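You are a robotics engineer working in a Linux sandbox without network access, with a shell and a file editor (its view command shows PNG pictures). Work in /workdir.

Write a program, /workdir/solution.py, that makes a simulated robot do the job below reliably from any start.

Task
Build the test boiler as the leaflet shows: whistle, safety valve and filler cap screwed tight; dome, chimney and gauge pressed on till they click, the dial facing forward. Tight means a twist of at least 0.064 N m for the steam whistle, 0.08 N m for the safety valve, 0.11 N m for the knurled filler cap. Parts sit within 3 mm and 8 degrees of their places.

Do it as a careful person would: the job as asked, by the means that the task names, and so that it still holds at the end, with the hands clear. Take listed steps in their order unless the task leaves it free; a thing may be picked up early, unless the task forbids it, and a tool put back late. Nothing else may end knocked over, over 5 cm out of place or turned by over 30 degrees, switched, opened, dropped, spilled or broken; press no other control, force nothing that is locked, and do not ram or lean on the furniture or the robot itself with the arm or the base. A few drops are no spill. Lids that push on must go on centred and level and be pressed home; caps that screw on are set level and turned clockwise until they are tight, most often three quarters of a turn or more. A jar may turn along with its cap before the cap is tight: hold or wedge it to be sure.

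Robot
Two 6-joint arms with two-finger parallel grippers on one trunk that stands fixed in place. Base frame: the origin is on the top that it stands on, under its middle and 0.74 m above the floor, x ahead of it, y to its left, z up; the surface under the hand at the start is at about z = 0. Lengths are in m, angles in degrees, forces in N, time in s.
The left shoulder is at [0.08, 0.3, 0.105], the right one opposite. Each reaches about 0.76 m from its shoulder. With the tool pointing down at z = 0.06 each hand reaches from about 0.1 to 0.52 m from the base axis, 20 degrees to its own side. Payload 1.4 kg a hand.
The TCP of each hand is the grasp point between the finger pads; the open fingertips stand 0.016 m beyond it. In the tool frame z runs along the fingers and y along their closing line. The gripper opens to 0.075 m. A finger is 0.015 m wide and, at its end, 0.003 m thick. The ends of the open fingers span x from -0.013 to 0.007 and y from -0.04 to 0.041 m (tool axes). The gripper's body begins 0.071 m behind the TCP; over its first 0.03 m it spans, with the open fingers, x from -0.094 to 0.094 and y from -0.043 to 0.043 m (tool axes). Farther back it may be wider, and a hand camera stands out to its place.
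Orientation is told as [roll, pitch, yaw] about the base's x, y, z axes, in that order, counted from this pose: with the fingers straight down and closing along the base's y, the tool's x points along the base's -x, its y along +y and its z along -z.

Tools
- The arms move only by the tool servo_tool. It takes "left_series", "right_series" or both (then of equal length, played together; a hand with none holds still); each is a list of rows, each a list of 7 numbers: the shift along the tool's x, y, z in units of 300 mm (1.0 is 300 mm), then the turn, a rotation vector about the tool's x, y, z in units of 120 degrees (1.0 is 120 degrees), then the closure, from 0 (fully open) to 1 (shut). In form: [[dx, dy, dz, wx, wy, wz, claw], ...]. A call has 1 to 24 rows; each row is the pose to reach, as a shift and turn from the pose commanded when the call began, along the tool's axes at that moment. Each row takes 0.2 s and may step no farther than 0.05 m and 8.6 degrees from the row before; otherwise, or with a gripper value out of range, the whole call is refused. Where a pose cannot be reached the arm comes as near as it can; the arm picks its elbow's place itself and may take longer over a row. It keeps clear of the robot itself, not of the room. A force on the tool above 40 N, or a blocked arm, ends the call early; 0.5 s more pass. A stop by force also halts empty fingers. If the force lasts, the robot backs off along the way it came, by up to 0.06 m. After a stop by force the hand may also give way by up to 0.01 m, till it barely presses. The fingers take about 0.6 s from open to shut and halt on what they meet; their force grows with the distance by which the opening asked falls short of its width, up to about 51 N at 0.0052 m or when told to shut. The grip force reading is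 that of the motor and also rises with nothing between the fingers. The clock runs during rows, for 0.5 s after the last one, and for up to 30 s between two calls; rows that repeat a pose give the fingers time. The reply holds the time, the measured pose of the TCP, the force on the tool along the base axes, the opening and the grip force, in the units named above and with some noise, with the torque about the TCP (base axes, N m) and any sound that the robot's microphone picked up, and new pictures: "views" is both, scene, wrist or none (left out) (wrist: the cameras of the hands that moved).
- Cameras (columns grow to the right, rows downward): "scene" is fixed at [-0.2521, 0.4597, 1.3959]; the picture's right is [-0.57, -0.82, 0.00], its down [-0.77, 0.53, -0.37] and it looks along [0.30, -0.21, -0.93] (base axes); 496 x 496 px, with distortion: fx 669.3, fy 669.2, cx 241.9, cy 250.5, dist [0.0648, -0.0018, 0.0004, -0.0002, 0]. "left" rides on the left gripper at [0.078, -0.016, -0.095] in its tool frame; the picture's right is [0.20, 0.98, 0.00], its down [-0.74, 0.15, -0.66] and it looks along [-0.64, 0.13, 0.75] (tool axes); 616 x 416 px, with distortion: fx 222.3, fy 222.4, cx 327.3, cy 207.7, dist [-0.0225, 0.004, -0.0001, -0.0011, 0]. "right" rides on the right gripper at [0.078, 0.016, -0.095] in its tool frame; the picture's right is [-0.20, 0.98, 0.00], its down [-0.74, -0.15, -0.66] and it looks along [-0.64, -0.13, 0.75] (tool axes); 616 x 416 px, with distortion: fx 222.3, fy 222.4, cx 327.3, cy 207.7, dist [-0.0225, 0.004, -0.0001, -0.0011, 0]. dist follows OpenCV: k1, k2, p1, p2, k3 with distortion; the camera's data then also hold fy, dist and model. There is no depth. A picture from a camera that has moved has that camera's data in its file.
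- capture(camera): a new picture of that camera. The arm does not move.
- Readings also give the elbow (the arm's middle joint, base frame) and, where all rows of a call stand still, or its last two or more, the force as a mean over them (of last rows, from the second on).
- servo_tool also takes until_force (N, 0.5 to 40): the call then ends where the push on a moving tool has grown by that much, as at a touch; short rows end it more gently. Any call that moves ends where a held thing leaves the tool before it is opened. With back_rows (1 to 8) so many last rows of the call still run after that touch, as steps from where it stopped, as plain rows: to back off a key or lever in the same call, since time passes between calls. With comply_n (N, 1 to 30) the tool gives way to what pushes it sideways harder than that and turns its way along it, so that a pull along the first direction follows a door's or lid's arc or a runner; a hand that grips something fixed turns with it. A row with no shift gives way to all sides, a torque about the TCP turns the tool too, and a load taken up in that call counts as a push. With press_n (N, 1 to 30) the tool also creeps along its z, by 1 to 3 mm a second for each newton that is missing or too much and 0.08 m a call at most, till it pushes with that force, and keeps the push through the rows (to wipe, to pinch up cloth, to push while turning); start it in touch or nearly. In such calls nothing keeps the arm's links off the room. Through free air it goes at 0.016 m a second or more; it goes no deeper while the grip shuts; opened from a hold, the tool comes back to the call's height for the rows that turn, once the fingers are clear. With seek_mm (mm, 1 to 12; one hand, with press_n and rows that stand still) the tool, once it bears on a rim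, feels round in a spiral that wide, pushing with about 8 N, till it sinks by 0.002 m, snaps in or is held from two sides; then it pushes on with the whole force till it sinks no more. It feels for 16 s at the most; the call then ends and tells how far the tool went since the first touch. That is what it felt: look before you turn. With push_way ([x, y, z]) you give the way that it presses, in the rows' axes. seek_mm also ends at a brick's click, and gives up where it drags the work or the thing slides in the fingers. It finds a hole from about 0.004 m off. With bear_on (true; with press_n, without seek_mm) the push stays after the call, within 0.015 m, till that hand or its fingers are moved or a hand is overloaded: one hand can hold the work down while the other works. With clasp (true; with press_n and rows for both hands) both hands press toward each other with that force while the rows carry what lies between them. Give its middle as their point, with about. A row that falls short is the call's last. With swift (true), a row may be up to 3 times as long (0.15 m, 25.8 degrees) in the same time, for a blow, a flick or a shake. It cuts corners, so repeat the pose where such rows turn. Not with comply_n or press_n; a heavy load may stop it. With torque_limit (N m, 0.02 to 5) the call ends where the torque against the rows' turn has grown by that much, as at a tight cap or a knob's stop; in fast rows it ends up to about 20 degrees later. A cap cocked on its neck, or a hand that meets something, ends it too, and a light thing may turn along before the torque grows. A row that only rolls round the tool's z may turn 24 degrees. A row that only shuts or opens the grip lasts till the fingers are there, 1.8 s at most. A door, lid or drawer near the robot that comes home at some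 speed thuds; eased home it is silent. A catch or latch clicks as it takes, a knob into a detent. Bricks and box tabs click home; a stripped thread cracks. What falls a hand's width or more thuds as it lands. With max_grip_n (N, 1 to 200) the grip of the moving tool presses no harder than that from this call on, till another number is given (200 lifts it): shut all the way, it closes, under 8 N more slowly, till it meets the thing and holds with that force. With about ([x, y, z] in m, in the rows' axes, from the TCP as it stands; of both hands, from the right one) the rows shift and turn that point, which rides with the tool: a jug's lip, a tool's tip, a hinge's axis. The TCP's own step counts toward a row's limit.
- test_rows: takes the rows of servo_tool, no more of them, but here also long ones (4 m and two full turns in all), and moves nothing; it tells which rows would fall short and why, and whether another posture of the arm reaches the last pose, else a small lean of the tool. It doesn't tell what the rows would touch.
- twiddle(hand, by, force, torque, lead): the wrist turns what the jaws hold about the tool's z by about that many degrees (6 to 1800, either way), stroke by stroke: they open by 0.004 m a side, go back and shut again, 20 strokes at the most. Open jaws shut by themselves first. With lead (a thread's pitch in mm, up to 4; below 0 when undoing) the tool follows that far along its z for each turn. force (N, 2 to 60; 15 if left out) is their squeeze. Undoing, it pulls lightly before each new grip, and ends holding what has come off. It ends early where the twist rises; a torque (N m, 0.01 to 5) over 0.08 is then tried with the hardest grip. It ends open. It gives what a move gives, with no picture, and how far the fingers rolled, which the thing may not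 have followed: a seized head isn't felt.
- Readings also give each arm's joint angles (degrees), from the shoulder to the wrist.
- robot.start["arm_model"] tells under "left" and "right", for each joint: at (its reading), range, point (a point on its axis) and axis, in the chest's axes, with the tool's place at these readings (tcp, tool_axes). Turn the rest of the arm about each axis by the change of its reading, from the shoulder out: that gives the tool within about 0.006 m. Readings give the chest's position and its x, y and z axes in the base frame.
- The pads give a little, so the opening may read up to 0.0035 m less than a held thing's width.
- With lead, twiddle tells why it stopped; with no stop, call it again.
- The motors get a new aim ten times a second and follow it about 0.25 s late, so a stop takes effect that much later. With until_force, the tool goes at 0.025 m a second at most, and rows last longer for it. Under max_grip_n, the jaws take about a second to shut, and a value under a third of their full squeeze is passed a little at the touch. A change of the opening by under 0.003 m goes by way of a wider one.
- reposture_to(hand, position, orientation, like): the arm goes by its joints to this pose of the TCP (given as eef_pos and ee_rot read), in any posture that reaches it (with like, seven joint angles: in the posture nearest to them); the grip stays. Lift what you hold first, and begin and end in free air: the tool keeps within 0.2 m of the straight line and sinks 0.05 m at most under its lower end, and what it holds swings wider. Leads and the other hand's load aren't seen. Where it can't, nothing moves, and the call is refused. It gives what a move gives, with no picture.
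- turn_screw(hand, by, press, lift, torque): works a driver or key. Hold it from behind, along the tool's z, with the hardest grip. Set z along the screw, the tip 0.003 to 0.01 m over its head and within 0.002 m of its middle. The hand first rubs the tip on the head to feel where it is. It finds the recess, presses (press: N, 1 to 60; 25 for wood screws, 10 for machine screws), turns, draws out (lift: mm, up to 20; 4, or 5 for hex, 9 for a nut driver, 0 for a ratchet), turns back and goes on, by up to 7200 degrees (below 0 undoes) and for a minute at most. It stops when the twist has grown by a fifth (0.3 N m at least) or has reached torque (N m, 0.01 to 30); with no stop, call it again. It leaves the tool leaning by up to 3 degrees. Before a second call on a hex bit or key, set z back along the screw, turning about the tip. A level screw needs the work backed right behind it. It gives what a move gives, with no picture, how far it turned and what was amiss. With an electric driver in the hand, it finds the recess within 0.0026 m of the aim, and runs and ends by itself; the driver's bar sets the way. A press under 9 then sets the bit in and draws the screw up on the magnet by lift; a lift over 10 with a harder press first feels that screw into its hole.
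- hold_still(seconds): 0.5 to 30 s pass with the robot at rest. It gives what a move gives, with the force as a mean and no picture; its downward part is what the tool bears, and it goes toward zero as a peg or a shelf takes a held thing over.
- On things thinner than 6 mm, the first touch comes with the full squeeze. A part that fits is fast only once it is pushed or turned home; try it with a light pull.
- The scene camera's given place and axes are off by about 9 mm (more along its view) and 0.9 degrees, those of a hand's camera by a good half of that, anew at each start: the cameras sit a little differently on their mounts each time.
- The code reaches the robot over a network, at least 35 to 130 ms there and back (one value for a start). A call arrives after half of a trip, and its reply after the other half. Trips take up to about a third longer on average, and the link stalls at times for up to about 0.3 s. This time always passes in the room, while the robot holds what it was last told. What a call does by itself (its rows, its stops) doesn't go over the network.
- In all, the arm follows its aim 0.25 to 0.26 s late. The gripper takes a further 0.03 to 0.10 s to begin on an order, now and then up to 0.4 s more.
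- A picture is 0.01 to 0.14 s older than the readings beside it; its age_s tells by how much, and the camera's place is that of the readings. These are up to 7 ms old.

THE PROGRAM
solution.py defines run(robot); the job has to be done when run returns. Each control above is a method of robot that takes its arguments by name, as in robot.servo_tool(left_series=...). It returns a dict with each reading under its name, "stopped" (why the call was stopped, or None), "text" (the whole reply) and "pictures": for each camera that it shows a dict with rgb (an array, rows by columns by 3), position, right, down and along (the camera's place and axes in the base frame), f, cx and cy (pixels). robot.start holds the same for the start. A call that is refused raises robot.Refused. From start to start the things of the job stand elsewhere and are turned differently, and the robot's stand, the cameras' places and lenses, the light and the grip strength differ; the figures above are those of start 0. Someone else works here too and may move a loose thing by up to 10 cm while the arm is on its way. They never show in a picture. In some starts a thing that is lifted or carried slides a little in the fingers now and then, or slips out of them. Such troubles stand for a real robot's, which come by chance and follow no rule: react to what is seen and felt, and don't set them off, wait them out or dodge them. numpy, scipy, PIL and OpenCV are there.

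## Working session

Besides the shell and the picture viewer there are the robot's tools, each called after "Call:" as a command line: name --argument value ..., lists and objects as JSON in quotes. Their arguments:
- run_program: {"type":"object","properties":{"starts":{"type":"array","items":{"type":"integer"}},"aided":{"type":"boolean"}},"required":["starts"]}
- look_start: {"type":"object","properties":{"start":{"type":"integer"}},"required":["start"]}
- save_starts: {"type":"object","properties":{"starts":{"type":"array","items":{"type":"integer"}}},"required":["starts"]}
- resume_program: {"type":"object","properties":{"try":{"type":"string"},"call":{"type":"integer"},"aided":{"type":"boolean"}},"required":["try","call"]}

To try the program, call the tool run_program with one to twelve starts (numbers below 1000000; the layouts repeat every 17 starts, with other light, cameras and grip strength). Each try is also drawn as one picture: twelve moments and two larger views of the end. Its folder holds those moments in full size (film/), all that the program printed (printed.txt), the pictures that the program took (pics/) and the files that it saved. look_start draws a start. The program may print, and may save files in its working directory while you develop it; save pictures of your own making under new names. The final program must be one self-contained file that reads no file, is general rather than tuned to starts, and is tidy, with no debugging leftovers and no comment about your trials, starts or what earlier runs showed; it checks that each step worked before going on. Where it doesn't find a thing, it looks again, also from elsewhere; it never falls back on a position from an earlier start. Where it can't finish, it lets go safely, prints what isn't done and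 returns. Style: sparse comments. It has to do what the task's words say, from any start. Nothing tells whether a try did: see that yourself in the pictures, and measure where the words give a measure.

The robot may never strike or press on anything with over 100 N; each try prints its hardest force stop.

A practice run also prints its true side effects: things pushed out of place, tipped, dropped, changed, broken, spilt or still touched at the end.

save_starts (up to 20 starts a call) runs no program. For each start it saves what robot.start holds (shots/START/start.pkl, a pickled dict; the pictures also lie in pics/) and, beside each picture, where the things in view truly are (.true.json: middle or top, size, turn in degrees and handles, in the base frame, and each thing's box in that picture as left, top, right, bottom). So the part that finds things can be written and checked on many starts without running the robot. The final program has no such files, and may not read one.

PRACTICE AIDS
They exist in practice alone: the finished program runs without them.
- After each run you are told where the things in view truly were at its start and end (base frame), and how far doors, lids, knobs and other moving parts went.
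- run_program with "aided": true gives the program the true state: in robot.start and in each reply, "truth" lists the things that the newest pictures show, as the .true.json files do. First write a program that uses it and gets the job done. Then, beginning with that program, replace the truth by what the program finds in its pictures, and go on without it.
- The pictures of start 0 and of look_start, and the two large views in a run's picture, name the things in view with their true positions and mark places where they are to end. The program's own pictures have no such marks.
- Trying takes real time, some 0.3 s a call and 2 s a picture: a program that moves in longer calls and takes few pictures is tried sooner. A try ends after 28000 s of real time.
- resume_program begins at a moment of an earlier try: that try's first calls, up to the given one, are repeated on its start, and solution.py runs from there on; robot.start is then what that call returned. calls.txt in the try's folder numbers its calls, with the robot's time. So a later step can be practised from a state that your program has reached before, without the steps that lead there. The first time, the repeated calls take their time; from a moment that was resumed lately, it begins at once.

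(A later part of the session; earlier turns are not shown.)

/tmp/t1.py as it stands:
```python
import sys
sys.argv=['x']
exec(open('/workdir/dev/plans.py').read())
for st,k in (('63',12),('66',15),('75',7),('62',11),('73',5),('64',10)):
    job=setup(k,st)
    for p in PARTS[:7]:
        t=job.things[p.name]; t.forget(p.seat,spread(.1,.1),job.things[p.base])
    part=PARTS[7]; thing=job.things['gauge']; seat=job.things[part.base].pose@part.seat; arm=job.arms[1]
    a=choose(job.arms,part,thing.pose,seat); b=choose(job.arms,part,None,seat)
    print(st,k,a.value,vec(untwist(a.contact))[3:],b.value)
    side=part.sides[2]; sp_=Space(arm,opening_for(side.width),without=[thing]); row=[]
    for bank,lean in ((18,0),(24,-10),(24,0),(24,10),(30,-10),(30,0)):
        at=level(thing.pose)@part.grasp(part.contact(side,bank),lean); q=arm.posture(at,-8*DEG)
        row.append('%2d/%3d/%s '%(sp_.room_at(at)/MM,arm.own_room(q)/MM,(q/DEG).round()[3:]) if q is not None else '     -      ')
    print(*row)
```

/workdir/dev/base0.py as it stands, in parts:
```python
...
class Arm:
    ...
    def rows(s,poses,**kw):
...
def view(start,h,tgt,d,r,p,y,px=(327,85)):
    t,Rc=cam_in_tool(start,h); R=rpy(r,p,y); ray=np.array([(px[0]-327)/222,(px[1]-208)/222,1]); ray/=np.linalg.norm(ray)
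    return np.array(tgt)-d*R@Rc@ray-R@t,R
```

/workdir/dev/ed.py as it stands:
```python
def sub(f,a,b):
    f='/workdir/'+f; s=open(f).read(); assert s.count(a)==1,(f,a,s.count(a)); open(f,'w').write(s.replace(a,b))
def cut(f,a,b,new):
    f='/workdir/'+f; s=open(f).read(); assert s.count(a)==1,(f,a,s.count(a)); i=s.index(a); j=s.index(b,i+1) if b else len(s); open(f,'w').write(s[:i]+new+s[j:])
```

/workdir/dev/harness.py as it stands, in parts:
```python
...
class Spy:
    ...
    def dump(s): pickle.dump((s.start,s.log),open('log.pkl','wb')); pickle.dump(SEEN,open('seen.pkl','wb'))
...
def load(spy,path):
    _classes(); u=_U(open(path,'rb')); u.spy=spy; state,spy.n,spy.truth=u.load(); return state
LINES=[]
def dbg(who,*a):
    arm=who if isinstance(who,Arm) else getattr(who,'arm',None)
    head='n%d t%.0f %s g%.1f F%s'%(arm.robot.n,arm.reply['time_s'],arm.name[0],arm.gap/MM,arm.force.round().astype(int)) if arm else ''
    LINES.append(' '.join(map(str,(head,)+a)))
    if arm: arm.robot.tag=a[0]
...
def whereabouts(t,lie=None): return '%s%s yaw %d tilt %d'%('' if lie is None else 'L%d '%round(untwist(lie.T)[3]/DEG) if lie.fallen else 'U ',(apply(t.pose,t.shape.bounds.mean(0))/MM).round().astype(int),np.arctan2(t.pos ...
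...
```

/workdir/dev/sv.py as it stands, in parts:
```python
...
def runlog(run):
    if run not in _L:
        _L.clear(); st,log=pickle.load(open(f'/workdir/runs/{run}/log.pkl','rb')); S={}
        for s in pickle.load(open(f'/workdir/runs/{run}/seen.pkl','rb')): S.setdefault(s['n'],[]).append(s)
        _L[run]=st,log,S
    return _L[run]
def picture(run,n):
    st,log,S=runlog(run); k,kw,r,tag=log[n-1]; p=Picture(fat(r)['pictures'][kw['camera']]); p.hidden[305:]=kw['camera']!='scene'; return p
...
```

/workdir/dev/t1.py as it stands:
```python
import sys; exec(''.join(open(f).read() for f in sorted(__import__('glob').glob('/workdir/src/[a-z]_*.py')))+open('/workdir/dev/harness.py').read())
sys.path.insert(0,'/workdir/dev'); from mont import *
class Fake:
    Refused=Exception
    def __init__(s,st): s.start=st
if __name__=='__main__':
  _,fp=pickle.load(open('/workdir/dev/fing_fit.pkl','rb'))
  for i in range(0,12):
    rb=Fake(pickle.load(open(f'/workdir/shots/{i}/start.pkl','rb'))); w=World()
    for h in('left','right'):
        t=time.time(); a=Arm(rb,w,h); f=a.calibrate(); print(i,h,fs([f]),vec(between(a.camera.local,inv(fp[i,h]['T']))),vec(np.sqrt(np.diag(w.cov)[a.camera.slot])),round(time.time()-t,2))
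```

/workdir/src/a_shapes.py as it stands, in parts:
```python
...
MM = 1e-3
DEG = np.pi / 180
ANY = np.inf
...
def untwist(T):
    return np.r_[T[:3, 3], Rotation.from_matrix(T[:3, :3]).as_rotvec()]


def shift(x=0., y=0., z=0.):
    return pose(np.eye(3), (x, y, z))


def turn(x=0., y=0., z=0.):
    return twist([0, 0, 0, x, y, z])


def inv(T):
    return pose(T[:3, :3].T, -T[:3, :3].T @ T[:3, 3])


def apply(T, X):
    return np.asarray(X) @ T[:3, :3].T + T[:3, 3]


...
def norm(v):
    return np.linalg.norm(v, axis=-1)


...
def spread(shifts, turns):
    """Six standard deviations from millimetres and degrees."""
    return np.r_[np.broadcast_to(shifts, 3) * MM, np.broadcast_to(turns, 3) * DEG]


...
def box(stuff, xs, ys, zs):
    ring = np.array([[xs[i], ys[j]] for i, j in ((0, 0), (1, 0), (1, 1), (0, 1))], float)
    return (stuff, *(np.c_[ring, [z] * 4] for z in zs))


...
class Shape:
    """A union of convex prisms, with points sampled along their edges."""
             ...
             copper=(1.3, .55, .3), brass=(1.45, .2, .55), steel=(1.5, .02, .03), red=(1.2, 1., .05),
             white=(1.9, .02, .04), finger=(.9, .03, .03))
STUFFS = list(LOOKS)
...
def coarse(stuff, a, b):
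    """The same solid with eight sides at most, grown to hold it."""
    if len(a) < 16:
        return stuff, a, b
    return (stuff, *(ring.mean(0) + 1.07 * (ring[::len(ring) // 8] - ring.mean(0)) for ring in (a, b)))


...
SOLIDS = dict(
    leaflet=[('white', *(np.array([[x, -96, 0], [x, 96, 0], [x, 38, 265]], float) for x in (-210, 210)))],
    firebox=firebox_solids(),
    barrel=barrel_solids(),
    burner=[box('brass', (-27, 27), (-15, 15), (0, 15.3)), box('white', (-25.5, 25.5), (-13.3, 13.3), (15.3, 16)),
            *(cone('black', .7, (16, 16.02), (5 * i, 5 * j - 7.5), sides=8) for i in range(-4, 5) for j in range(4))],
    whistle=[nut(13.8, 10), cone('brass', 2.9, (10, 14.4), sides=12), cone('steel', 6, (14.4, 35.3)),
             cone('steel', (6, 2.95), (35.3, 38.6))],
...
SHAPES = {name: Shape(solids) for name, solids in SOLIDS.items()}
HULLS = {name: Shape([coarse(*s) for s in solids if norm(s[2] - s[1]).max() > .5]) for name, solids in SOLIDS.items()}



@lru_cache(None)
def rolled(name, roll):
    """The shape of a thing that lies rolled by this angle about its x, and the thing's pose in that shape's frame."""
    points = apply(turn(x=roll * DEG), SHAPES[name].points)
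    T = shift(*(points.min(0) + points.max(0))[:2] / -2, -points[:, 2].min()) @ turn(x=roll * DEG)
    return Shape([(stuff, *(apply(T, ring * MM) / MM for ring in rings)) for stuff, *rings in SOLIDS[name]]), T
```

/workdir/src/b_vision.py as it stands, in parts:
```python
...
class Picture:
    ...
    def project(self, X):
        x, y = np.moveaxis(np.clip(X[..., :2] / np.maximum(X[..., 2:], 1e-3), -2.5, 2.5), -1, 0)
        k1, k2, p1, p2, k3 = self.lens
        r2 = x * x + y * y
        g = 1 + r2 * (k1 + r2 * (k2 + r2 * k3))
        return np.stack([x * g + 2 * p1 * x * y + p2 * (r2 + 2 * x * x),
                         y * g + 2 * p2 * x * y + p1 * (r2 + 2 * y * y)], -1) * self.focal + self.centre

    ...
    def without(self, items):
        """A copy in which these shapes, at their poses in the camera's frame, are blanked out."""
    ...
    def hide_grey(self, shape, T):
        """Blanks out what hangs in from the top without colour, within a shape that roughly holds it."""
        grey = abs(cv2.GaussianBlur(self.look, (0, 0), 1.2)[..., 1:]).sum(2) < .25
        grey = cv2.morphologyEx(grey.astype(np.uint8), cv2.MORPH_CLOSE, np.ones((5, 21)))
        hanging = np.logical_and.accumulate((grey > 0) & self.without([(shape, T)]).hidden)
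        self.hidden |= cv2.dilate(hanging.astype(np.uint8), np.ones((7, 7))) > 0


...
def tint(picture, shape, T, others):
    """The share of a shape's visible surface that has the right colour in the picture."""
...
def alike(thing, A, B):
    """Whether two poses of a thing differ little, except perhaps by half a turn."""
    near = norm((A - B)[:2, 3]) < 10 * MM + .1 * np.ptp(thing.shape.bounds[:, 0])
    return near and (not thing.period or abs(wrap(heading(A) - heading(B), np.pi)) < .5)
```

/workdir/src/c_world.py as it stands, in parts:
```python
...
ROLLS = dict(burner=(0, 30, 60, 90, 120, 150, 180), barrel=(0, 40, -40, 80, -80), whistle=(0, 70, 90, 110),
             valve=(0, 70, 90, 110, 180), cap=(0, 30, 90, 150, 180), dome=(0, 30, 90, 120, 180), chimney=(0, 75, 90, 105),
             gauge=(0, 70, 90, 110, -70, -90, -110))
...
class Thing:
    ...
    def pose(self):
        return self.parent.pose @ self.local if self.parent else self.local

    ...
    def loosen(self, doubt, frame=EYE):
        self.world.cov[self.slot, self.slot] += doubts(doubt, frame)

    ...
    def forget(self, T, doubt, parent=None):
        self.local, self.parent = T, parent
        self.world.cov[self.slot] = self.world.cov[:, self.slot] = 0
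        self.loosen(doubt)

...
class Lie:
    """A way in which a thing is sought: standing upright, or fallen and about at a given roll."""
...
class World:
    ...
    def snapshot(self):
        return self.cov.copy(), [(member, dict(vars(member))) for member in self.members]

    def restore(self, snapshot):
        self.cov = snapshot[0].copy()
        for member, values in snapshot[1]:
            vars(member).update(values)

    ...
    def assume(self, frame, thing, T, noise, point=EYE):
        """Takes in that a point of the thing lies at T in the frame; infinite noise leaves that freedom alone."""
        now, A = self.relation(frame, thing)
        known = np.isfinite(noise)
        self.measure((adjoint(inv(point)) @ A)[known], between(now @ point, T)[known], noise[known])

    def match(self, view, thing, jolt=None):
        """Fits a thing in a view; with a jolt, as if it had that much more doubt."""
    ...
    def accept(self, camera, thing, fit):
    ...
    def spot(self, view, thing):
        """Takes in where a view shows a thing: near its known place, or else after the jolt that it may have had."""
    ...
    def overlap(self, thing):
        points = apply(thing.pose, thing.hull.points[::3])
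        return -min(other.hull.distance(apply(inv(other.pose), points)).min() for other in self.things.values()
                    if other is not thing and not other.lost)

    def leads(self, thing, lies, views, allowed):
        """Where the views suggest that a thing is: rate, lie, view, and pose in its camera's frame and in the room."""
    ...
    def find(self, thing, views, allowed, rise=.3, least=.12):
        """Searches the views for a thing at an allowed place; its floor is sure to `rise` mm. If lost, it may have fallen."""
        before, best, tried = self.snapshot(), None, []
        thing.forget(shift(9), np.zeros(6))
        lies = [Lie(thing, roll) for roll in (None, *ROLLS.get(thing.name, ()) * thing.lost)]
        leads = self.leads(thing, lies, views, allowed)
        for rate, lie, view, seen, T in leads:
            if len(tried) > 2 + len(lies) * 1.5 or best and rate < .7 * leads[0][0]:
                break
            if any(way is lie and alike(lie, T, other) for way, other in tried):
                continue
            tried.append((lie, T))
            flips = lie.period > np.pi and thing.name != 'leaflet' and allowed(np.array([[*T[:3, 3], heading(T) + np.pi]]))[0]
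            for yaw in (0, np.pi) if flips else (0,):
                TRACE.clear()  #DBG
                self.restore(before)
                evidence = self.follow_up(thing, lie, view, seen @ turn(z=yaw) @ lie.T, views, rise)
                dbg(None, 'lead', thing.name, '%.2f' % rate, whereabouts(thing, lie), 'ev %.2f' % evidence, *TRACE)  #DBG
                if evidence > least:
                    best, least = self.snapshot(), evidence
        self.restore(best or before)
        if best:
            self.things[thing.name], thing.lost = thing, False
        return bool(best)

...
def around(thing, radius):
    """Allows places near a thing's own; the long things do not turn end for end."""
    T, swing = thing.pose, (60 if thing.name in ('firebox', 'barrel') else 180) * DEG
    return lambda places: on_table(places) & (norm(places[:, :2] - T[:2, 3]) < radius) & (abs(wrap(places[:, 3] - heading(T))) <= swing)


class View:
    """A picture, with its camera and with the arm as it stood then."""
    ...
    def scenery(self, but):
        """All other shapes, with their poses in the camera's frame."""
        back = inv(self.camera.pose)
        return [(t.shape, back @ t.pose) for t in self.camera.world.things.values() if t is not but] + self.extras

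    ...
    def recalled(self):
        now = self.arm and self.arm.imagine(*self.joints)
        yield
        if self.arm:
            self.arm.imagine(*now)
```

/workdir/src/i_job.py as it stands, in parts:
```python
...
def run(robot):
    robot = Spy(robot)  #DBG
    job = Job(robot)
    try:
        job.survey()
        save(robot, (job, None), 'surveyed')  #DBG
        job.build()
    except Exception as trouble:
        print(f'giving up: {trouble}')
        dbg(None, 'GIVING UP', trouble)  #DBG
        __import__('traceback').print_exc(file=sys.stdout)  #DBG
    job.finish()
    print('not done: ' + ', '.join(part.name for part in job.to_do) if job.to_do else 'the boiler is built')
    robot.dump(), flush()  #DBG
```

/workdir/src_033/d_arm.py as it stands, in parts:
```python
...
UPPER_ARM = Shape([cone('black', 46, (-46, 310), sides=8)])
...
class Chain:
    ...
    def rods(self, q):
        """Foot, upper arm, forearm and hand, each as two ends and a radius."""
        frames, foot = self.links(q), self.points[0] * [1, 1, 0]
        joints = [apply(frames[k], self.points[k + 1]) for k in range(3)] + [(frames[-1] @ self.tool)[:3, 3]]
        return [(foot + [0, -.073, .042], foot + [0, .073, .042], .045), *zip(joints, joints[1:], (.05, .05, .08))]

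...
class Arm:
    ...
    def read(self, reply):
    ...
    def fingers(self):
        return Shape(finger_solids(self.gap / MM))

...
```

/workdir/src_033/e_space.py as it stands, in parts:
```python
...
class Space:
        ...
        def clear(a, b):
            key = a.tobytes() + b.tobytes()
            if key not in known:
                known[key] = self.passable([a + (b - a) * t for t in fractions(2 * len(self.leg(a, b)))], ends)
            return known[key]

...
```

```bash
cd /workdir; export OMP_NUM_THREADS=1; python3 - <<'E'
import sys; sys.path.insert(0,'dev')
from ed import *
sub('src/c_world.py',"lies = [Lie(thing, roll) for roll in (None, *ROLLS.get(thing.name, ()) * thing.lost)]","lies = [Lie(thing)] + [Lie(thing, roll) for roll in ROLLS.get(thing.name, ()) if thing.lost]")
E
cat > dev/lost.py <<'E'
exec(open('/workdir/dev/sv.py').read())
import glob,os
def cases(prefix='034'):
    out=[]
    for d in sorted(glob.glob(f'/workdir/runs/{prefix}_*')):
        L=open(d+'/dbg.txt').read().split('\n'); n0=None
        for l in L:
            m=re.match(r'checkpoint (\w+)_dropped call (\d+)',l)
            if m: name,n0=m[1],int(m[2])
            m=re.match(r'n(\d+) .* FOUND (\w+) .*TRUE \[(.*?)\] yaw (\S+) tilt (\d+)',l)
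            if m and n0: out.append((os.path.basename(d),name,n0,int(m[1]),np.array(m[3].split(),float)*MM,float(m[4]),int(m[5]))); n0=None
    return out
def setting(run,name,n0,n1):
    st,log,S=runlog(run); spy=Spy(Fake(st)); job,_=load(spy,f'/workdir/runs/{run}/{name}_dropped.ck'); w=job.world; views=[]; last={}; r0=None
    for n,(k,kw,r,tag) in enumerate(log,1):
        if k=='servo_tool': r0=r
        if k=='capture' and n0<n<=n1:
            arm=job.arms[kw['camera']=='right']; arm.read(r0); pic=picture(run,n)
            shoulder, elbow, _ = arm.chain.rods(arm.q)[1]
            upright = Rotation.align_vectors([elbow - shoulder], [(0, 0, 1)])[0].as_matrix()
            pic.hide_grey(UPPER_ARM, inv(arm.camera.pose) @ pose(upright, shoulder))
            arm.view=View(arm.camera,pic,[(arm.fingers(),inv(arm.camera.local))]); arm.view.n=n; views.append(arm.view)
            if len(views)>1: w.spot(views[-1],job.works[0])
    return job,views
def crops(views,at,half=45,s=3):
    out=[]
    for v in views:
        with v.recalled(): X=apply(inv(v.camera.pose),at)
        u=v.picture.project(X).round().astype(int); im=np.pad(v.picture.rgb[...,::-1]//(1+v.picture.hidden[...,None]).astype(np.uint8),((300,300),(300,300),(0,0)))
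        if X[2]<.02 or not(-30<u[0]<646 and -30<u[1]<335): out.append(np.zeros((2*half*s,2*half*s,3),np.uint8)); continue
        out.append(cv2.resize(im[u[1]+300-half:u[1]+300+half,u[0]+300-half:u[0]+300+half],None,fx=s,fy=s,interpolation=cv2.INTER_CUBIC))
    return out
E
cat > /tmp/l1.py <<'E'
exec(open('/workdir/dev/lost.py').read())
C=cases(); rows=[]
for c in C:
    job,views=setting(*c[:4]); th=job.things[c[1]]
    print(c[0][-3:],c[1],len(views),'from',(th.pose[:2,3]/MM).round(),'true',c[4]/MM,'d %.0f'%(norm(th.pose[:2,3]-c[4][:2])/MM),'tilt',c[6])
    if c[1] in('burner','gauge'):
        r=crops(views,c[4],40,2)[:8]; rows.append(np.hstack(r+[r[0]*0]*(8-len(r))))
cv2.imwrite('/workdir/v/l1.png',np.vstack(rows))
E
python3 /tmp/l1.py
```

```text
102 burner 2 from [214. 441.] true [117. 464.  12.] d 100 tilt 180
102 valve 3 from [109. -96.] true [113. -74.  12.] d 23 tilt 92
102 cap 2 from [ 130. -153.] true [ 132. -151.   14.] d 3 tilt 0
102 gauge 13 from [272.   2.] true [231. -64.  13.] d 77 tilt 92
103 burner 2 from [145. 440.] true [132. 444.  12.] d 14 tilt 0
103 cap 2 from [ 121. -110.] true [ 119. -159.   14.] d 49 tilt 180
103 valve 2 from [117. -96.] true [126. -64.  12.] d 33 tilt 92
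103 dome 2 from [217. -39.] true [214. -36.  18.] d 4 tilt 0
106 cap 2 from [ 136. -141.] true [ 138. -161.   14.] d 20 tilt 0
106 valve 2 from [ 141. -104.] true [ 137. -104.   20.] d 4 tilt 0
106 burner 2 from [222. 440.] true [114. 551.  12.] d 155 tilt 0
106 dome 11 from [107. -98.] true [238. -91.  19.] d 131 tilt 93
112 dome 2 from [ 231. -465.] true [ 224. -472.   18.] d 9 tilt 0
112 cap 6 from [ 212. -563.] true [ 138. -593.   14.] d 80 tilt 0
112 valve 2 from [ 214. -438.] true [ 191. -484.   20.] d 52 tilt 0
112 gauge 4 from [ 260. -570.] true [ 207. -602.   27.] d 62 tilt 0
114 burner 2 from [129.  50.] true [134.  49.  12.] d 5 tilt 0
114 gauge 2 from [ 206. -589.] true [ 201. -595.   27.] d 8 tilt 0
114 whistle 2 from [ 233. -371.] true [ 190. -440.   11.] d 81 tilt 92
114 dome 2 from [ 232. -454.] true [ 227. -464.   18.] d 11 tilt 0
117 chimney 2 from [ 303. -373.] true [ 316. -478.   14.] d 106 tilt 91
117 gauge 13 from [ 322. -420.] true [ 308. -520.   14.] d 101 tilt 73
117 cap 10 from [ 304. -359.] true [ 343. -468.   11.] d 116 tilt 85
117 burner 11 from [214.  -8.] true [18. 67.  8.] d 210 tilt 180
```

View /workdir/v/l1.png

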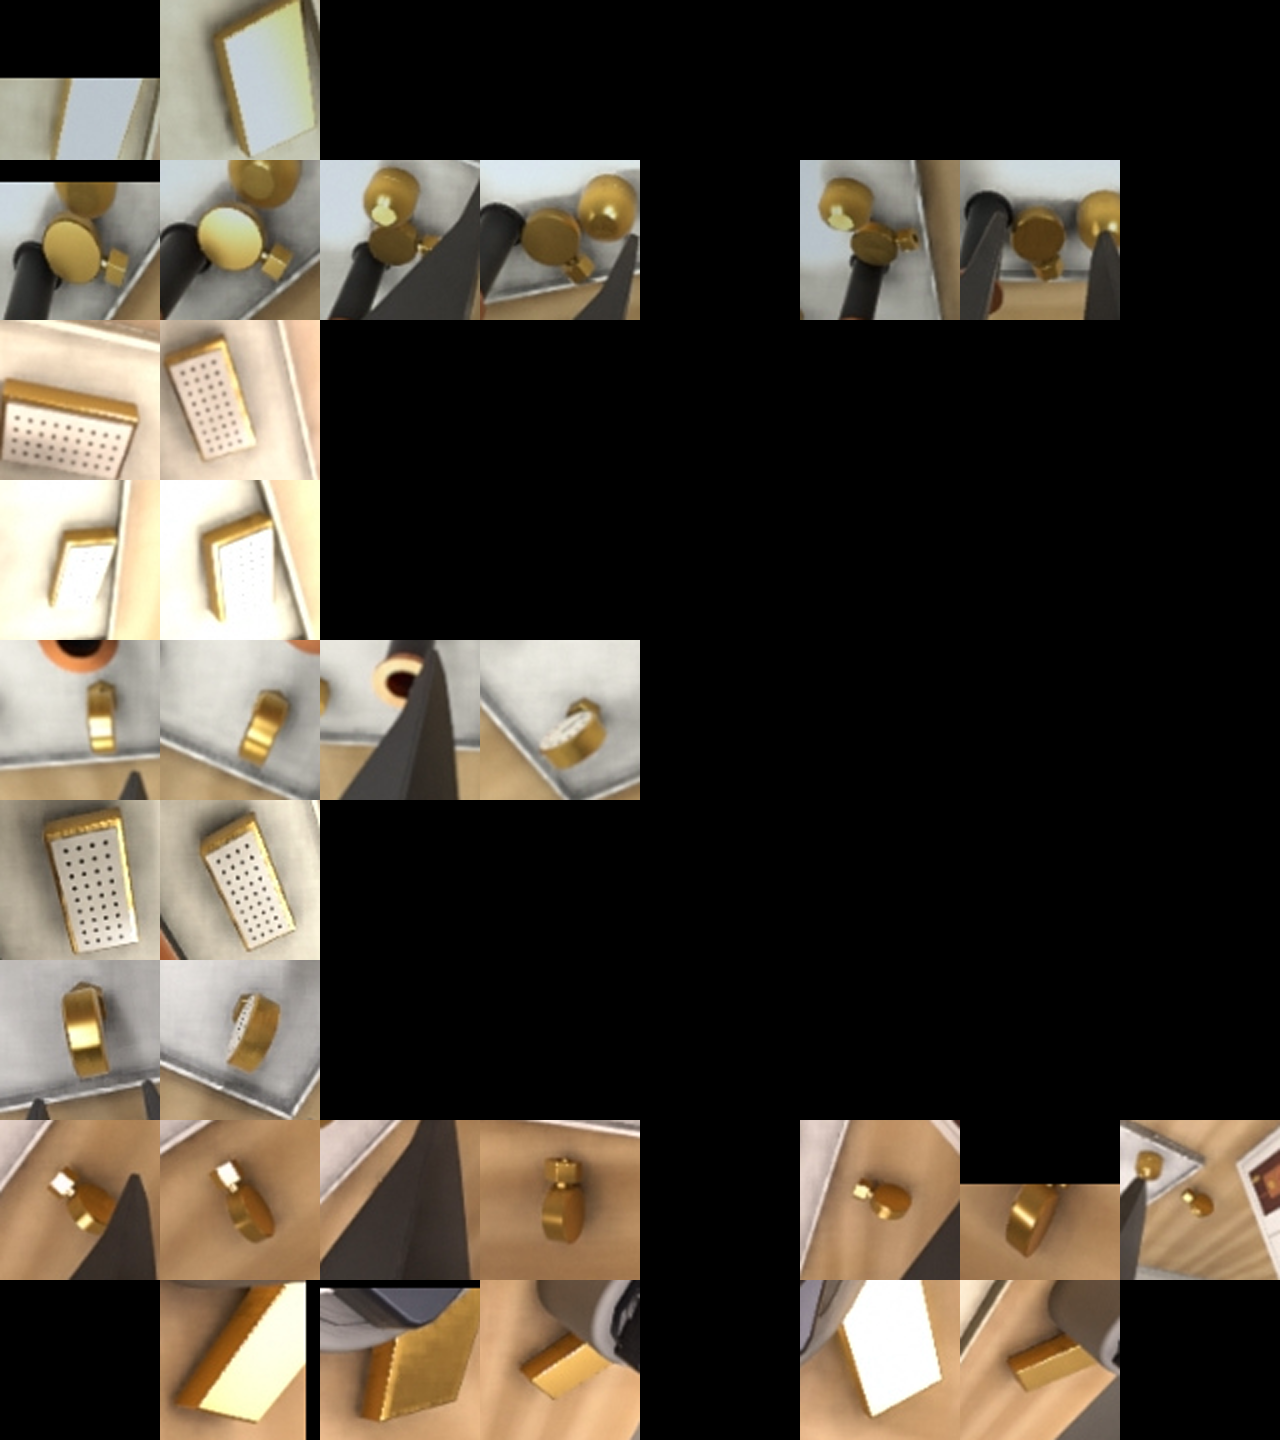

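```bash
cd /workdir; export OMP_NUM_THREADS=1; head -12 dev/an.py | cut -c1-200; cat > /tmp/l2.py <<'E'
exec(open('/workdir/dev/lost.py').read())
C=cases()
for key in sys.argv[1:]:
    s,name,m=key.split(':'); c=[c for c in C if c[0].endswith(s) and c[1]==name][0]
    job,views=setting(*c[:4]); w=job.world; th=job.things[name]; th.jolt=None; th.ground='tray'
    t=time.time(); LINES.clear(); ok=w.find(th,views[:int(m)][-5:],around(th,.3),4,.25)
    print(key,ok,whereabouts(th),'TRUE',c[4]/MM,c[5],c[6],'%.0fs'%(time.time()-t))
    ls=sorted(LINES,key=lambda l:-float(l.split('ev ')[1].split()[0]))
    near=[l for l in ls if norm(np.array(re.search(r'\[(.*?)\]',l)[1].split(),float)*MM-c[4])<.025]
    print('\n'.join(ls[:3]+['  near:']+near[:4]))
E
python3 /tmp/l2.py 102:burner:2 106:burner:2 117:burner:4 > /tmp/o1.txt & python3 /tmp/l2.py 102:gauge:4 117:gauge:4 106:valve:2 > /tmp/o2.txt; wait; cat /tmp/o1.txt /tmp/o2.txt
```

```text
exec(open('/workdir/dev/t1.py').read().split("if __name__")[0])
def joints(run,h,first=0,last=999,aim0=None):
    st,log=pickle.load(open(f'/workdir/runs/{run}/log.pkl','rb')); w=World(); a=Arm(Fake(st),w,h); T=a.chain.forward(a.q)[0]; aim=a.q; out=[]
    for k,(name,kw,r,tag) in enumerate(log):
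        if name in('capture','test_rows'): continue
        q0=a.q; a.read(r); prev=aim
        if h+'_series' in kw:
            T=T@twist(np.array(kw[h+'_series'][-1][:6])*spread(300,120)); aim=a.chain.inverse(T,a.q,-.1)
        if first<=k+1<=last: print(k+1,name[:5],'%.1f'%r['time_s'],len(kw.get(h+'_series',[])),'dq',(a.q-q0)/DEG,'lag',(aim-a.q)/DEG)
        out.append((a.q,aim))
    return out
102:burner:2 True [472 480  21] yaw 17 tilt 99 TRUE [117. 464.  12.] -98.0 180 24s
 lead burner 0.48 L90 [472 480  21] yaw 17 tilt 99 ev 0.45 60/181 c81 10/112 c87
 lead burner 0.48 L90 [472 480  22] yaw -161 tilt 81 ev 0.27 40/105 c82 19/116 c84
 lead burner 0.47 L90 [471 490  23] yaw 43 tilt 100 ev 0.21 37/102 c89 11/68 c87
  near:
 lead burner 0.48 L60 [128 463  20] yaw -98 tilt 68 ev -0.21 32/296 c23 30/178 c28
 lead burner 0.41 L120 [109 466  31] yaw -91 tilt 139 ev -0.70 25/248 c6 7/127 c2
 lead burner 0.48 L60 [127 465  22] yaw 80 tilt 60 ev -1.00 11/390 c7
 lead burner 0.41 L120 [118 468  22] yaw 84 tilt 120 ev -1.00 17/241 c9
106:burner:2 True [475 451  20] yaw -47 tilt 145 TRUE [114. 551.  12.] 78.0 0 17s
 lead burner 0.47 L150 [475 451  20] yaw -47 tilt 145 ev 0.41 37/144 c77 35/145 c79
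 lead burner 0.64 L150 [509 501  18] yaw -71 tilt 146 ev 0.29 37/204 c88 25/52 c71
 lead burner 0.47 L150 [478 458  23] yaw 128 tilt 139 ev 0.22 27/108 c84 22/124 c87
  near:
 lead burner 0.48 L180 [120 556  14] yaw -100 tilt 173 ev -0.28 33/163 c12 36/133 c12
117:burner:4 False [214  -8   8] yaw 68 tilt 0 TRUE [18. 67.  8.] -140.0 180 40s
 lead burner 0.39 L150 [129 224  19] yaw -1 tilt 150 ev -0.38 34/170 c14 36/118 c14 33/157 c13 - c0
 lead burner 0.39 L30 [313 175  18] yaw 158 tilt 36 ev -0.53 25/212 c19 30/158 c20 - c13 18/94 c17
 lead burner 0.39 L150 [292 231  18] yaw -4 tilt 160 ev -0.67 42/80 c3 1/93 c0 1/58 c0 - c0
  near:
102:gauge:4 False [272   2  22] yaw -65 tilt 0 TRUE [231. -64.  13.] -79.0 92 33s
 lead gauge 0.48 L90 [234 -66  13] yaw -78 tilt 90 ev -0.33 49/136 c48 29/142 c45 24/157 c26 51/87 c40
 lead gauge 0.47 L70 [233 -65  14] yaw -79 tilt 88 ev -0.42 44/137 c47 31/147 c44 23/157 c26 47/90 c40
 lead gauge 0.45 U [95  5 29] yaw 88 tilt 0 ev -0.48 36/166 c33 - c0 - c0 5/241 c37
  near:
 lead gauge 0.48 L90 [234 -66  13] yaw -78 tilt 90 ev -0.33 49/136 c48 29/142 c45 24/157 c26 51/87 c40
 lead gauge 0.47 L70 [233 -65  14] yaw -79 tilt 88 ev -0.42 44/137 c47 31/147 c44 23/157 c26 47/90 c40
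 lead gauge 0.46 L-70 [225 -58  16] yaw -158 tilt 80 ev -0.52 56/223 c51 56/216 c29 23/138 c26 17/198 c19
 lead gauge 0.44 L-90 [233 -65  14] yaw 99 tilt 87 ev -0.52 52/262 c48 51/247 c31 23/159 c26 22/219 c26
117:gauge:4 False [ 322 -420   22] yaw -49 tilt 0 TRUE [ 308. -520.   14.] -13.0 73 30s
 lead gauge 0.42 L70 [ 311 -520   19] yaw 134 tilt 48 ev -0.76 33/125 c41 16/104 c38 - c0 14/141 c40
 lead gauge 0.43 U [ 198 -417   30] yaw 169 tilt 0 ev -0.82 36/206 c16 9/297 c37 - c0 9/235 c48
 lead gauge 0.43 L0 [ 207 -418   30] yaw 169 tilt 5 ev -0.97 35/216 c16 9/295 c37 - c0 8/228 c47
  near:
 lead gauge 0.42 L70 [ 311 -520   19] yaw 134 tilt 48 ev -0.76 33/125 c41 16/104 c38 - c0 14/141 c40
 lead gauge 0.50 U [ 304 -507   27] yaw -19 tilt 0 ev -1.00 27/127 c42
 lead gauge 0.50 U [ 304 -507   27] yaw 160 tilt 0 ev -1.00 12/170 c34
 lead gauge 0.50 L0 [ 304 -507   27] yaw -19 tilt 0 ev -1.00 29/142 c44
106:valve:2 True [142 -99  18] yaw 62 tilt 15 TRUE [ 137. -104.   20.] -91.0 0 14s
 lead valve 0.91 L0 [142 -99  18] yaw 62 tilt 15 ev 0.47 50/133 c55 52/95 c52
 lead valve 0.91 U [ 140 -102   21] yaw 62 tilt 0 ev 0.34 43/160 c48 46/129 c43
  near:
 lead valve 0.91 L0 [142 -99  18] yaw 62 tilt 15 ev 0.47 50/133 c55 52/95 c52
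 lead valve 0.91 U [ 140 -102   21] yaw 62 tilt 0 ev 0.34 43/160 c48 46/129 c43
```

```bash
cd /workdir; export OMP_NUM_THREADS=1; cat dev/t1.py | head -20 | cut -c1-200; cat > /tmp/l3.py <<'E'
exec(open('/workdir/dev/lost.py').read())
C=cases(); ims=[]
for s,name,k in (('102','burner',1),('106','burner',1)):
    c=[c for c in C if c[0].endswith(s) and c[1]==name][0]; job,views=setting(*c[:4]); ims.append(np.hstack([v.picture.rgb[:310,:,::-1] for v in views[:2]]))
st,log,S=runlog('033_start109'); ns=[n for n,l in enumerate(log,1) if l[0]=='capture' and 47<n<66]
ims.append(np.hstack([picture('033_start109',n).rgb[:310,:,::-1] for n in ns[:2]]))
ims.append(np.hstack([picture('033_start109',n).rgb[:310,:,::-1] for n in ns[2:4]]))
cv2.imwrite('/workdir/v/l3.png',np.vstack(ims))
E
python3 /tmp/l3.py; grep -l -E "slipped|shifted" runs/03[0-3]*/printed.txt | while read f; do echo $f; grep -E "slipped|shifted" $f; done
```

```text
import sys; exec(''.join(open(f).read() for f in sorted(__import__('glob').glob('/workdir/src/[a-z]_*.py')))+open('/workdir/dev/harness.py').read())
sys.path.insert(0,'/workdir/dev'); from mont import *
class Fake:
    Refused=Exception
    def __init__(s,st): s.start=st
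if __name__=='__main__':
  _,fp=pickle.load(open('/workdir/dev/fing_fit.pkl','rb'))
  for i in range(0,12):
    rb=Fake(pickle.load(open(f'/workdir/shots/{i}/start.pkl','rb'))); w=World()
    for h in('left','right'):
        t=time.time(); a=Arm(rb,w,h); f=a.calibrate(); print(i,h,fs([f]),vec(between(a.camera.local,inv(fp[i,h]['T']))),vec(np.sqrt(np.diag(w.cov)[a.camera.slot])),round(time.time()-t,2))
runs/032_start87/printed.txt
the burner has slipped out of the fingers
the barrel has slipped out of the fingers
runs/032_start92/printed.txt
the barrel has slipped out of the fingers
runs/033_start109/printed.txt
the burner has slipped out of the fingers
    raise Slipped(f'the {self.load.name} has slipped out of the fingers')
solmod.Slipped: the burner has slipped out of the fingers
```

View /workdir/v/l3.png

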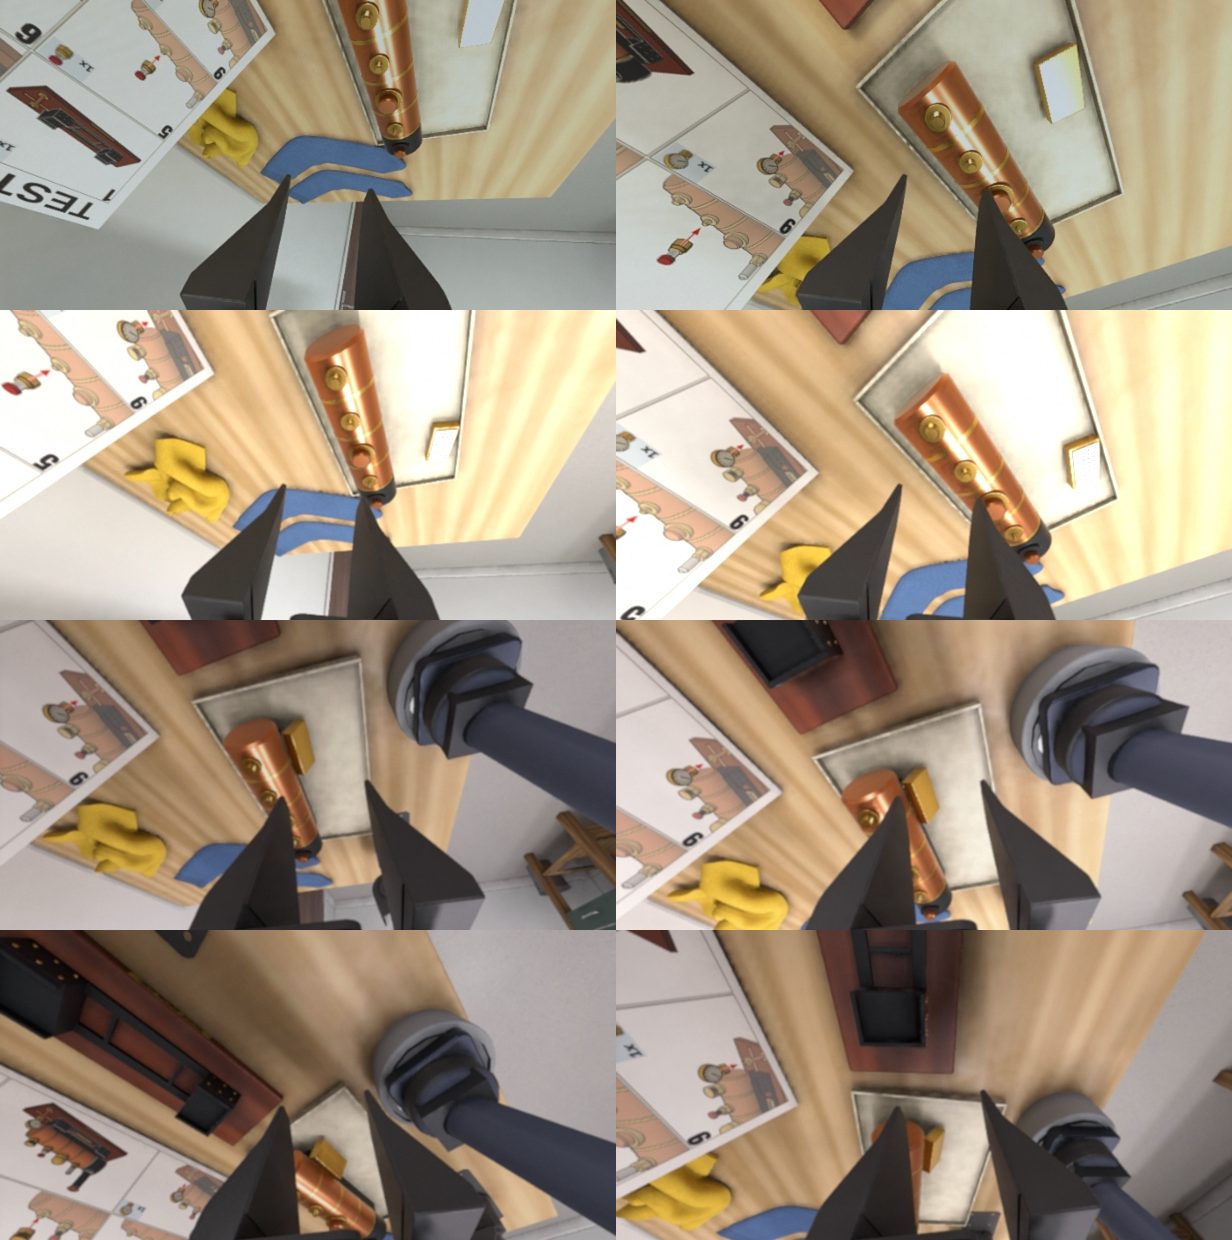

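```bash
cd /workdir; export OMP_NUM_THREADS=1; python3 - <<'E'
import sys; sys.path.insert(0,'dev')
from ed import *
sub('src/a_shapes.py',"white=(1.9, .02, .04), finger=(.9, .03, .03))","white=(1.9, .02, .04), gloss=(1.65, .12, .36), finger=(.9, .03, .03))")
sub('src/a_shapes.py',"burner=[box('brass', (-27, 27), (-15, 15), (0, 15.3)), box('white', (-25.5, 25.5), (-13.3, 13.3), (15.3, 16)),\n",
"burner=[box('brass', (-27, 27), (-15, 15), (0, 15.3)), box('white', (-25.5, 25.5), (-13.3, 13.3), (15.3, 16)),\n            box('gloss', (-26.8, 26.8), (-14.8, 14.8), (-.02, 0)),\n")
sub('src/a_shapes.py',"""HULLS = {name: Shape([coarse(*s) for s in solids if norm(s[2] - s[1]).max() > .5]) for name, solids in SOLIDS.items()}


""","""HULLS = {name: Shape([coarse(*s) for s in solids if norm(s[2] - s[1]).max() > .5]) for name, solids in SOLIDS.items()}

""")
sub('src/a_shapes.py',"""    return Shape([(stuff, *(apply(T, ring * MM) / MM for ring in rings)) for stuff, *rings in SOLIDS[name]]), T""",
"""    solids = [solid for solid in SOLIDS[name] if np.ptp(solid[1], axis=0).max() > 2]
    return Shape([(stuff, *(apply(T, ring * MM) / MM for ring in rings)) for stuff, *rings in solids]), T""")
E
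cat > /tmp/l4.py <<'E'
exec(open('/workdir/dev/lost.py').read())
C=cases()+[('033_start109','burner',47,66,None,0,117)]
def olds(run):
    st,log,S=runlog(run); rb=Spy(Fake(st)); out=[]
    n1=int(re.search(r'n(\d+) \S+ \S+ \S+ F\[.*?\] (DROPTEST|PLAN)',open(f'/workdir/runs/{run}/dbg.txt').read())[1])
    return n1
def build(c):
    run,name,n0,n1=c[:4]; st,log,S=runlog(run); spy=Spy(Fake(st))
    job,_=load(spy,f'/workdir/runs/{run}/'+('surveyed' if run[:3]=='033' else name+'_dropped')+'.ck'); w=job.world; new,old=[],[]; ns=olds(run)
    for t in w.things.values(): t.shape=SHAPES[t.name]
    for n,(k,kw,r,tag) in enumerate(log,1):
        if k=='servo_tool': r0=r
        if k=='capture' and (n0<n<=n1 or n<ns):
            arm=job.arms[kw['camera']=='right']; arm.read(r0); pic=picture(run,n)
            shoulder, elbow, _ = arm.chain.rods(arm.q)[1]
            pic.hide_grey(UPPER_ARM, inv(arm.camera.pose) @ pose(Rotation.align_vectors([elbow - shoulder], [(0, 0, 1)])[0].as_matrix(), shoulder))
            v=arm.view=View(arm.camera,pic,[(arm.fingers(),inv(arm.camera.local))]); v.n=n
            if n<ns: v.picture=pic.without([(SHAPES[k],inv(arm.camera.pose)@T) for k,T in job.homes.items()]+v.extras); old.append(v)
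            else:
                new.append(v)
                if len(new)>1: w.spot(v,job.works[0])
    return job,new,old
def measure(w,view,th):
    fit=w.match(view,th); return fit,(fit.merit,fit.shown,tint(view.picture,th.shape,fit.T,view.scenery(th)) if fit.count else 0,fit.count)
def candidates(c,m):
    job,new,old=build(c); w=job.world; th=job.things[c[1]]; th.jolt=None; th.ground='tray'; th.lost=True; views=new[:m]; place=th.pose[:3,3]
    allowed=around(th,.3); before=w.snapshot(); th.forget(shift(9),np.zeros(6))
    lies=[Lie(th)]+[Lie(th,r) for r in ROLLS[th.name]]; leads=w.leads(th,lies,views,allowed); tried=[]; out=[]
    for rate,lie,lead,seen,T in leads:
        if sum(l is lie for l,_ in tried)>=4 or any(l is lie and alike(lie,T,o) for l,o in tried): continue
        tried.append((lie,T))
        for yaw in (0,np.pi) if lie.period>np.pi else (0,):
            w.restore(before); S=seen@turn(z=yaw)@lie.T; rec=[]; tilt=10 if lie.fallen else .1
            for view in [lead]+[v for v in views if v is not lead]:
                with view.recalled():
                    if view is lead:
                        th.forget(view.camera.pose@S,np.zeros(6)); th.loosen(spread((200,200,4),(tilt,tilt,90 if lie.period else 3)),lie.pivot)
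                        w.assume(view.camera,th,S@lie.pivot,spread((4,4,ANY),(ANY,ANY,6)),lie.pivot)
                    fit,x=measure(w,view,th); rec.append((views.index(view),)+x)
                    if fit.good and fit.merit>.2: w.accept(view.camera,th,fit)
                    elif view is lead: break
            else:
                o=[]
                for view in old:
                    with view.recalled(): o.append(measure(w,view,th)[1])
                out.append(dict(rate=rate,rank=sum(l is lie for l,_ in tried),lie=round(untwist(lie.T)[3]/DEG) if lie.fallen else None,T=th.pose,mid=th.middle,new=rec,old=o,overlap=w.overlap(th),d=norm((th.middle-place)[:2])))
    return out
if __name__=='__main__':
  k=int(sys.argv[1])
  for i,c in enumerate(C):
    if i%2==k:
        t=time.time(); pickle.dump((c,candidates(c,4)),open(f'/tmp/cand_{i}.pkl','wb')); print(i,c[:2],round(time.time()-t),flush=True)
E
(python3 /tmp/l4.py 0 > /tmp/o1.txt 2>&1 &) ; timeout 560 python3 /tmp/l4.py 1 > /tmp/o2.txt 2>&1; cat /tmp/o1.txt /tmp/o2.txt | cut -c1-150
```

```text
0 ('034_start102', 'burner') 30
2 ('034_start102', 'cap') 17
4 ('034_start103', 'burner') 45
6 ('034_start103', 'valve') 16
8 ('034_start106', 'cap') 17
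10 ('034_start106', 'burner') 39
12 ('034_start112', 'dome') 16
14 ('034_start112', 'valve') 14
16 ('034_start114', 'burner') 44
18 ('034_start114', 'whistle') 14
20 ('034_start117', 'chimney') 10
22 ('034_start117', 'cap') 19
24 ('033_start109', 'burner') 54
1 ('034_start102', 'valve') 21
3 ('034_start102', 'gauge') 47
5 ('034_start103', 'cap') 14
7 ('034_start103', 'dome') 17
9 ('034_start106', 'valve') 18
11 ('034_start106', 'dome') 27
13 ('034_start112', 'cap') 28
15 ('034_start112', 'gauge') 48
17 ('034_start114', 'gauge') 26
19 ('034_start114', 'dome') 12
21 ('034_start117', 'gauge') 36
23 ('034_start117', 'burner') 57
```

```bash
cd /workdir; export OMP_NUM_THREADS=1; grep -i -E "burner" runs/033_start109/printed.txt | tail -2 | cut -c1-200; python3 - <<'E'
import pickle
st,log=pickle.load(open('/workdir/runs/033_start109/log.pkl','rb'))
for n,l in enumerate(log,1):
    if 47<n<66:
        for t in l[2].get('truth') or []:
            if 'burner' in t['name']: last=t
print(last['centre'],last['yaw'],last['tilt'])
E
cat > /tmp/l5.py <<'E'
import pickle,numpy as np,sys
D=[pickle.load(open(f'/tmp/cand_{i}.pkl','rb')) for i in range(25)]
def truth(c): return c[4] if c[4] is not None else TR
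def tilt(k): return np.degrees(np.arccos(np.clip(k['T'][2,2],-1,1)))
def ok(c,k): return np.linalg.norm((k['mid']-truth(c))[:2])<.014 and abs(tilt(k)-c[6])<25
def fmt(k): return 'L%s r%.2f/%d %s t%d d%d ov%d new %s old %s'%(k['lie'],k['rate'],k['rank'],(k['mid']*1e3).round().astype(int),tilt(k),k['d']*1e3,k['overlap']*1e3,' '.join('%d/%d/%d'%(100*m,100*t,10*s) for _,m,s,t,n in k['new'] if s),' '.join('%d/%d/%d'%(100*m,100*t,10*s) for m,s,t,n in k['old'] if s>.3))
E
python3 - <<'E'
exec(open('/tmp/l5.py').read())
TR=np.array([0,0,0])
for i in (0,3,10,21,23):
    c,K=D[i]; print(c[0][-3:],c[1],c[4],c[6],len(K))
    sc=lambda k:sum(s*(m+.5*t-.5) for _,m,s,t,n in k['new'])
    for k in sorted([k for k in K if ok(c,k)],key=sc)[::-1][:2]: print('  T',fmt(k))
    for k in sorted([k for k in K if not ok(c,k)],key=sc)[::-1][:3]: print('  F',fmt(k))
E
```

```text
solmod.Hopeless: the burner is not to be found
not done: burner, barrel, whistle, valve, cap, dome, chimney, gauge
[0.154, 0.027, 0.02] -96.0 117
102 burner [0.117 0.464 0.012] 180 17
  T L180 r0.54/1 [105 471  13] t178 d113 ov-42 new 43/25/10 30/13/10 old 0/19/10 0/20/9
  T L150 r0.46/2 [107 470  17] t177 d110 ov-41 new 37/24/10 32/13/10 old 0/19/10 0/19/9
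  F L90 r0.49/2 [473 480  22] t80 d261 ov-44 new 53/83/10 14/84/10 old 
  F L90 r0.49/2 [472 479  22] t99 d261 ov-44 new 44/87/10 10/88/10 old 
  F L90 r0.61/1 [502 459  18] t84 d288 ov-28 new 52/84/10 36/12/3 old 
102 gauge [ 0.231 -0.064  0.013] 92 41
  T L90 r0.39/2 [226 -60  13] t84 d77 ov3 new 48/45/9 36/45/10 28/22/10 53/42/7 old 0/1/8 4/10/5
  T L90 r0.48/1 [235 -67  13] t90 d78 ov0 new 49/48/10 29/45/10 24/26/10 50/40/8 old 4/1/10 10/3/10
  F L70 r0.32/4 [141 -91  10] t39 d160 ov0 new 29/24/10 54/45/2 30/33/10 33/10/9 old 0/2/7
  F L0 r0.45/2 [95  5 29] t1 d176 ov-17 new 37/35/10 6/38/10 old 35/11/8
  F LNone r0.45/2 [95  6 29] t0 d177 ov-17 new 35/34/10 5/37/10 old 33/11/8
106 burner [0.114 0.551 0.012] 0 26
  T L0 r0.59/1 [124 558  14] t5 d153 ov-45 new 29/70/10 27/71/10 old 0/46/10 1/51/10
  T LNone r0.39/1 [121 559  14] t0 d156 ov-45 new 27/69/10 27/70/10 old 0/44/10 1/51/10
  F L180 r0.33/3 [ 79 449  14] t171 d143 ov-36 new 45/38/10 41/39/10 old 32/26/7 55/30/6 6/30/8
  F L30 r0.70/2 [509 501  19] t29 d293 ov-98 new 28/83/10 28/73/2 old 32/85/6 30/86/9 29/71/3
  F L60 r0.51/1 [494 497  25] t34 d277 ov-91 new 26/88/10 21/74/4 old 24/83/8 19/83/10 21/76/5
117 gauge [ 0.308 -0.52   0.014] 73 13
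  T L70 r0.42/1 [ 311 -520   19] t48 d100 ov-42 new 33/41/10 16/38/10 14/40/10 old 0/18/10 0/17/9
  F L-70 r0.29/2 [ 103 -599   19] t60 d282 ov0 new 50/16/10 38/18/10 old 40/8/8 35/3/6
  F L-110 r0.30/3 [ 140 -391   18] t142 d184 ov-18 new 27/21/10 old 23/29/10 31/13/10 23/10/10
  F L110 r0.39/2 [ 322 -522   13] t130 d102 ov-47 new 26/42/10 23/44/7 11/38/10 old 0/18/10 0/16/8
117 burner [0.018 0.067 0.008] 180 26
  T L180 r0.40/1 [31 70 15] t177 d199 ov-59 new 24/53/10 0/54/5 22/37/10 16/52/10 old 
  T L180 r0.32/3 [27 69 15] t176 d201 ov-60 new 26/53/10 0/50/6 23/38/10 18/52/10 old 
  F L180 r0.33/2 [72 13 11] t167 d143 ov-37 new 50/46/10 6/44/10 23/42/10 old 5/33/3
  F L120 r0.41/2 [311 161  20] t126 d194 ov-46 new 24/56/10 21/55/10 7/55/3 11/54/10 old 0/33/10 0/39/10 0/41/10 0/59/5
  F L120 r0.38/4 [274 187  17] t125 d203 ov-26 new 26/53/10 12/55/7 4/51/10 old 4/34/10 2/39/10 0/51/10 14/51/4
```

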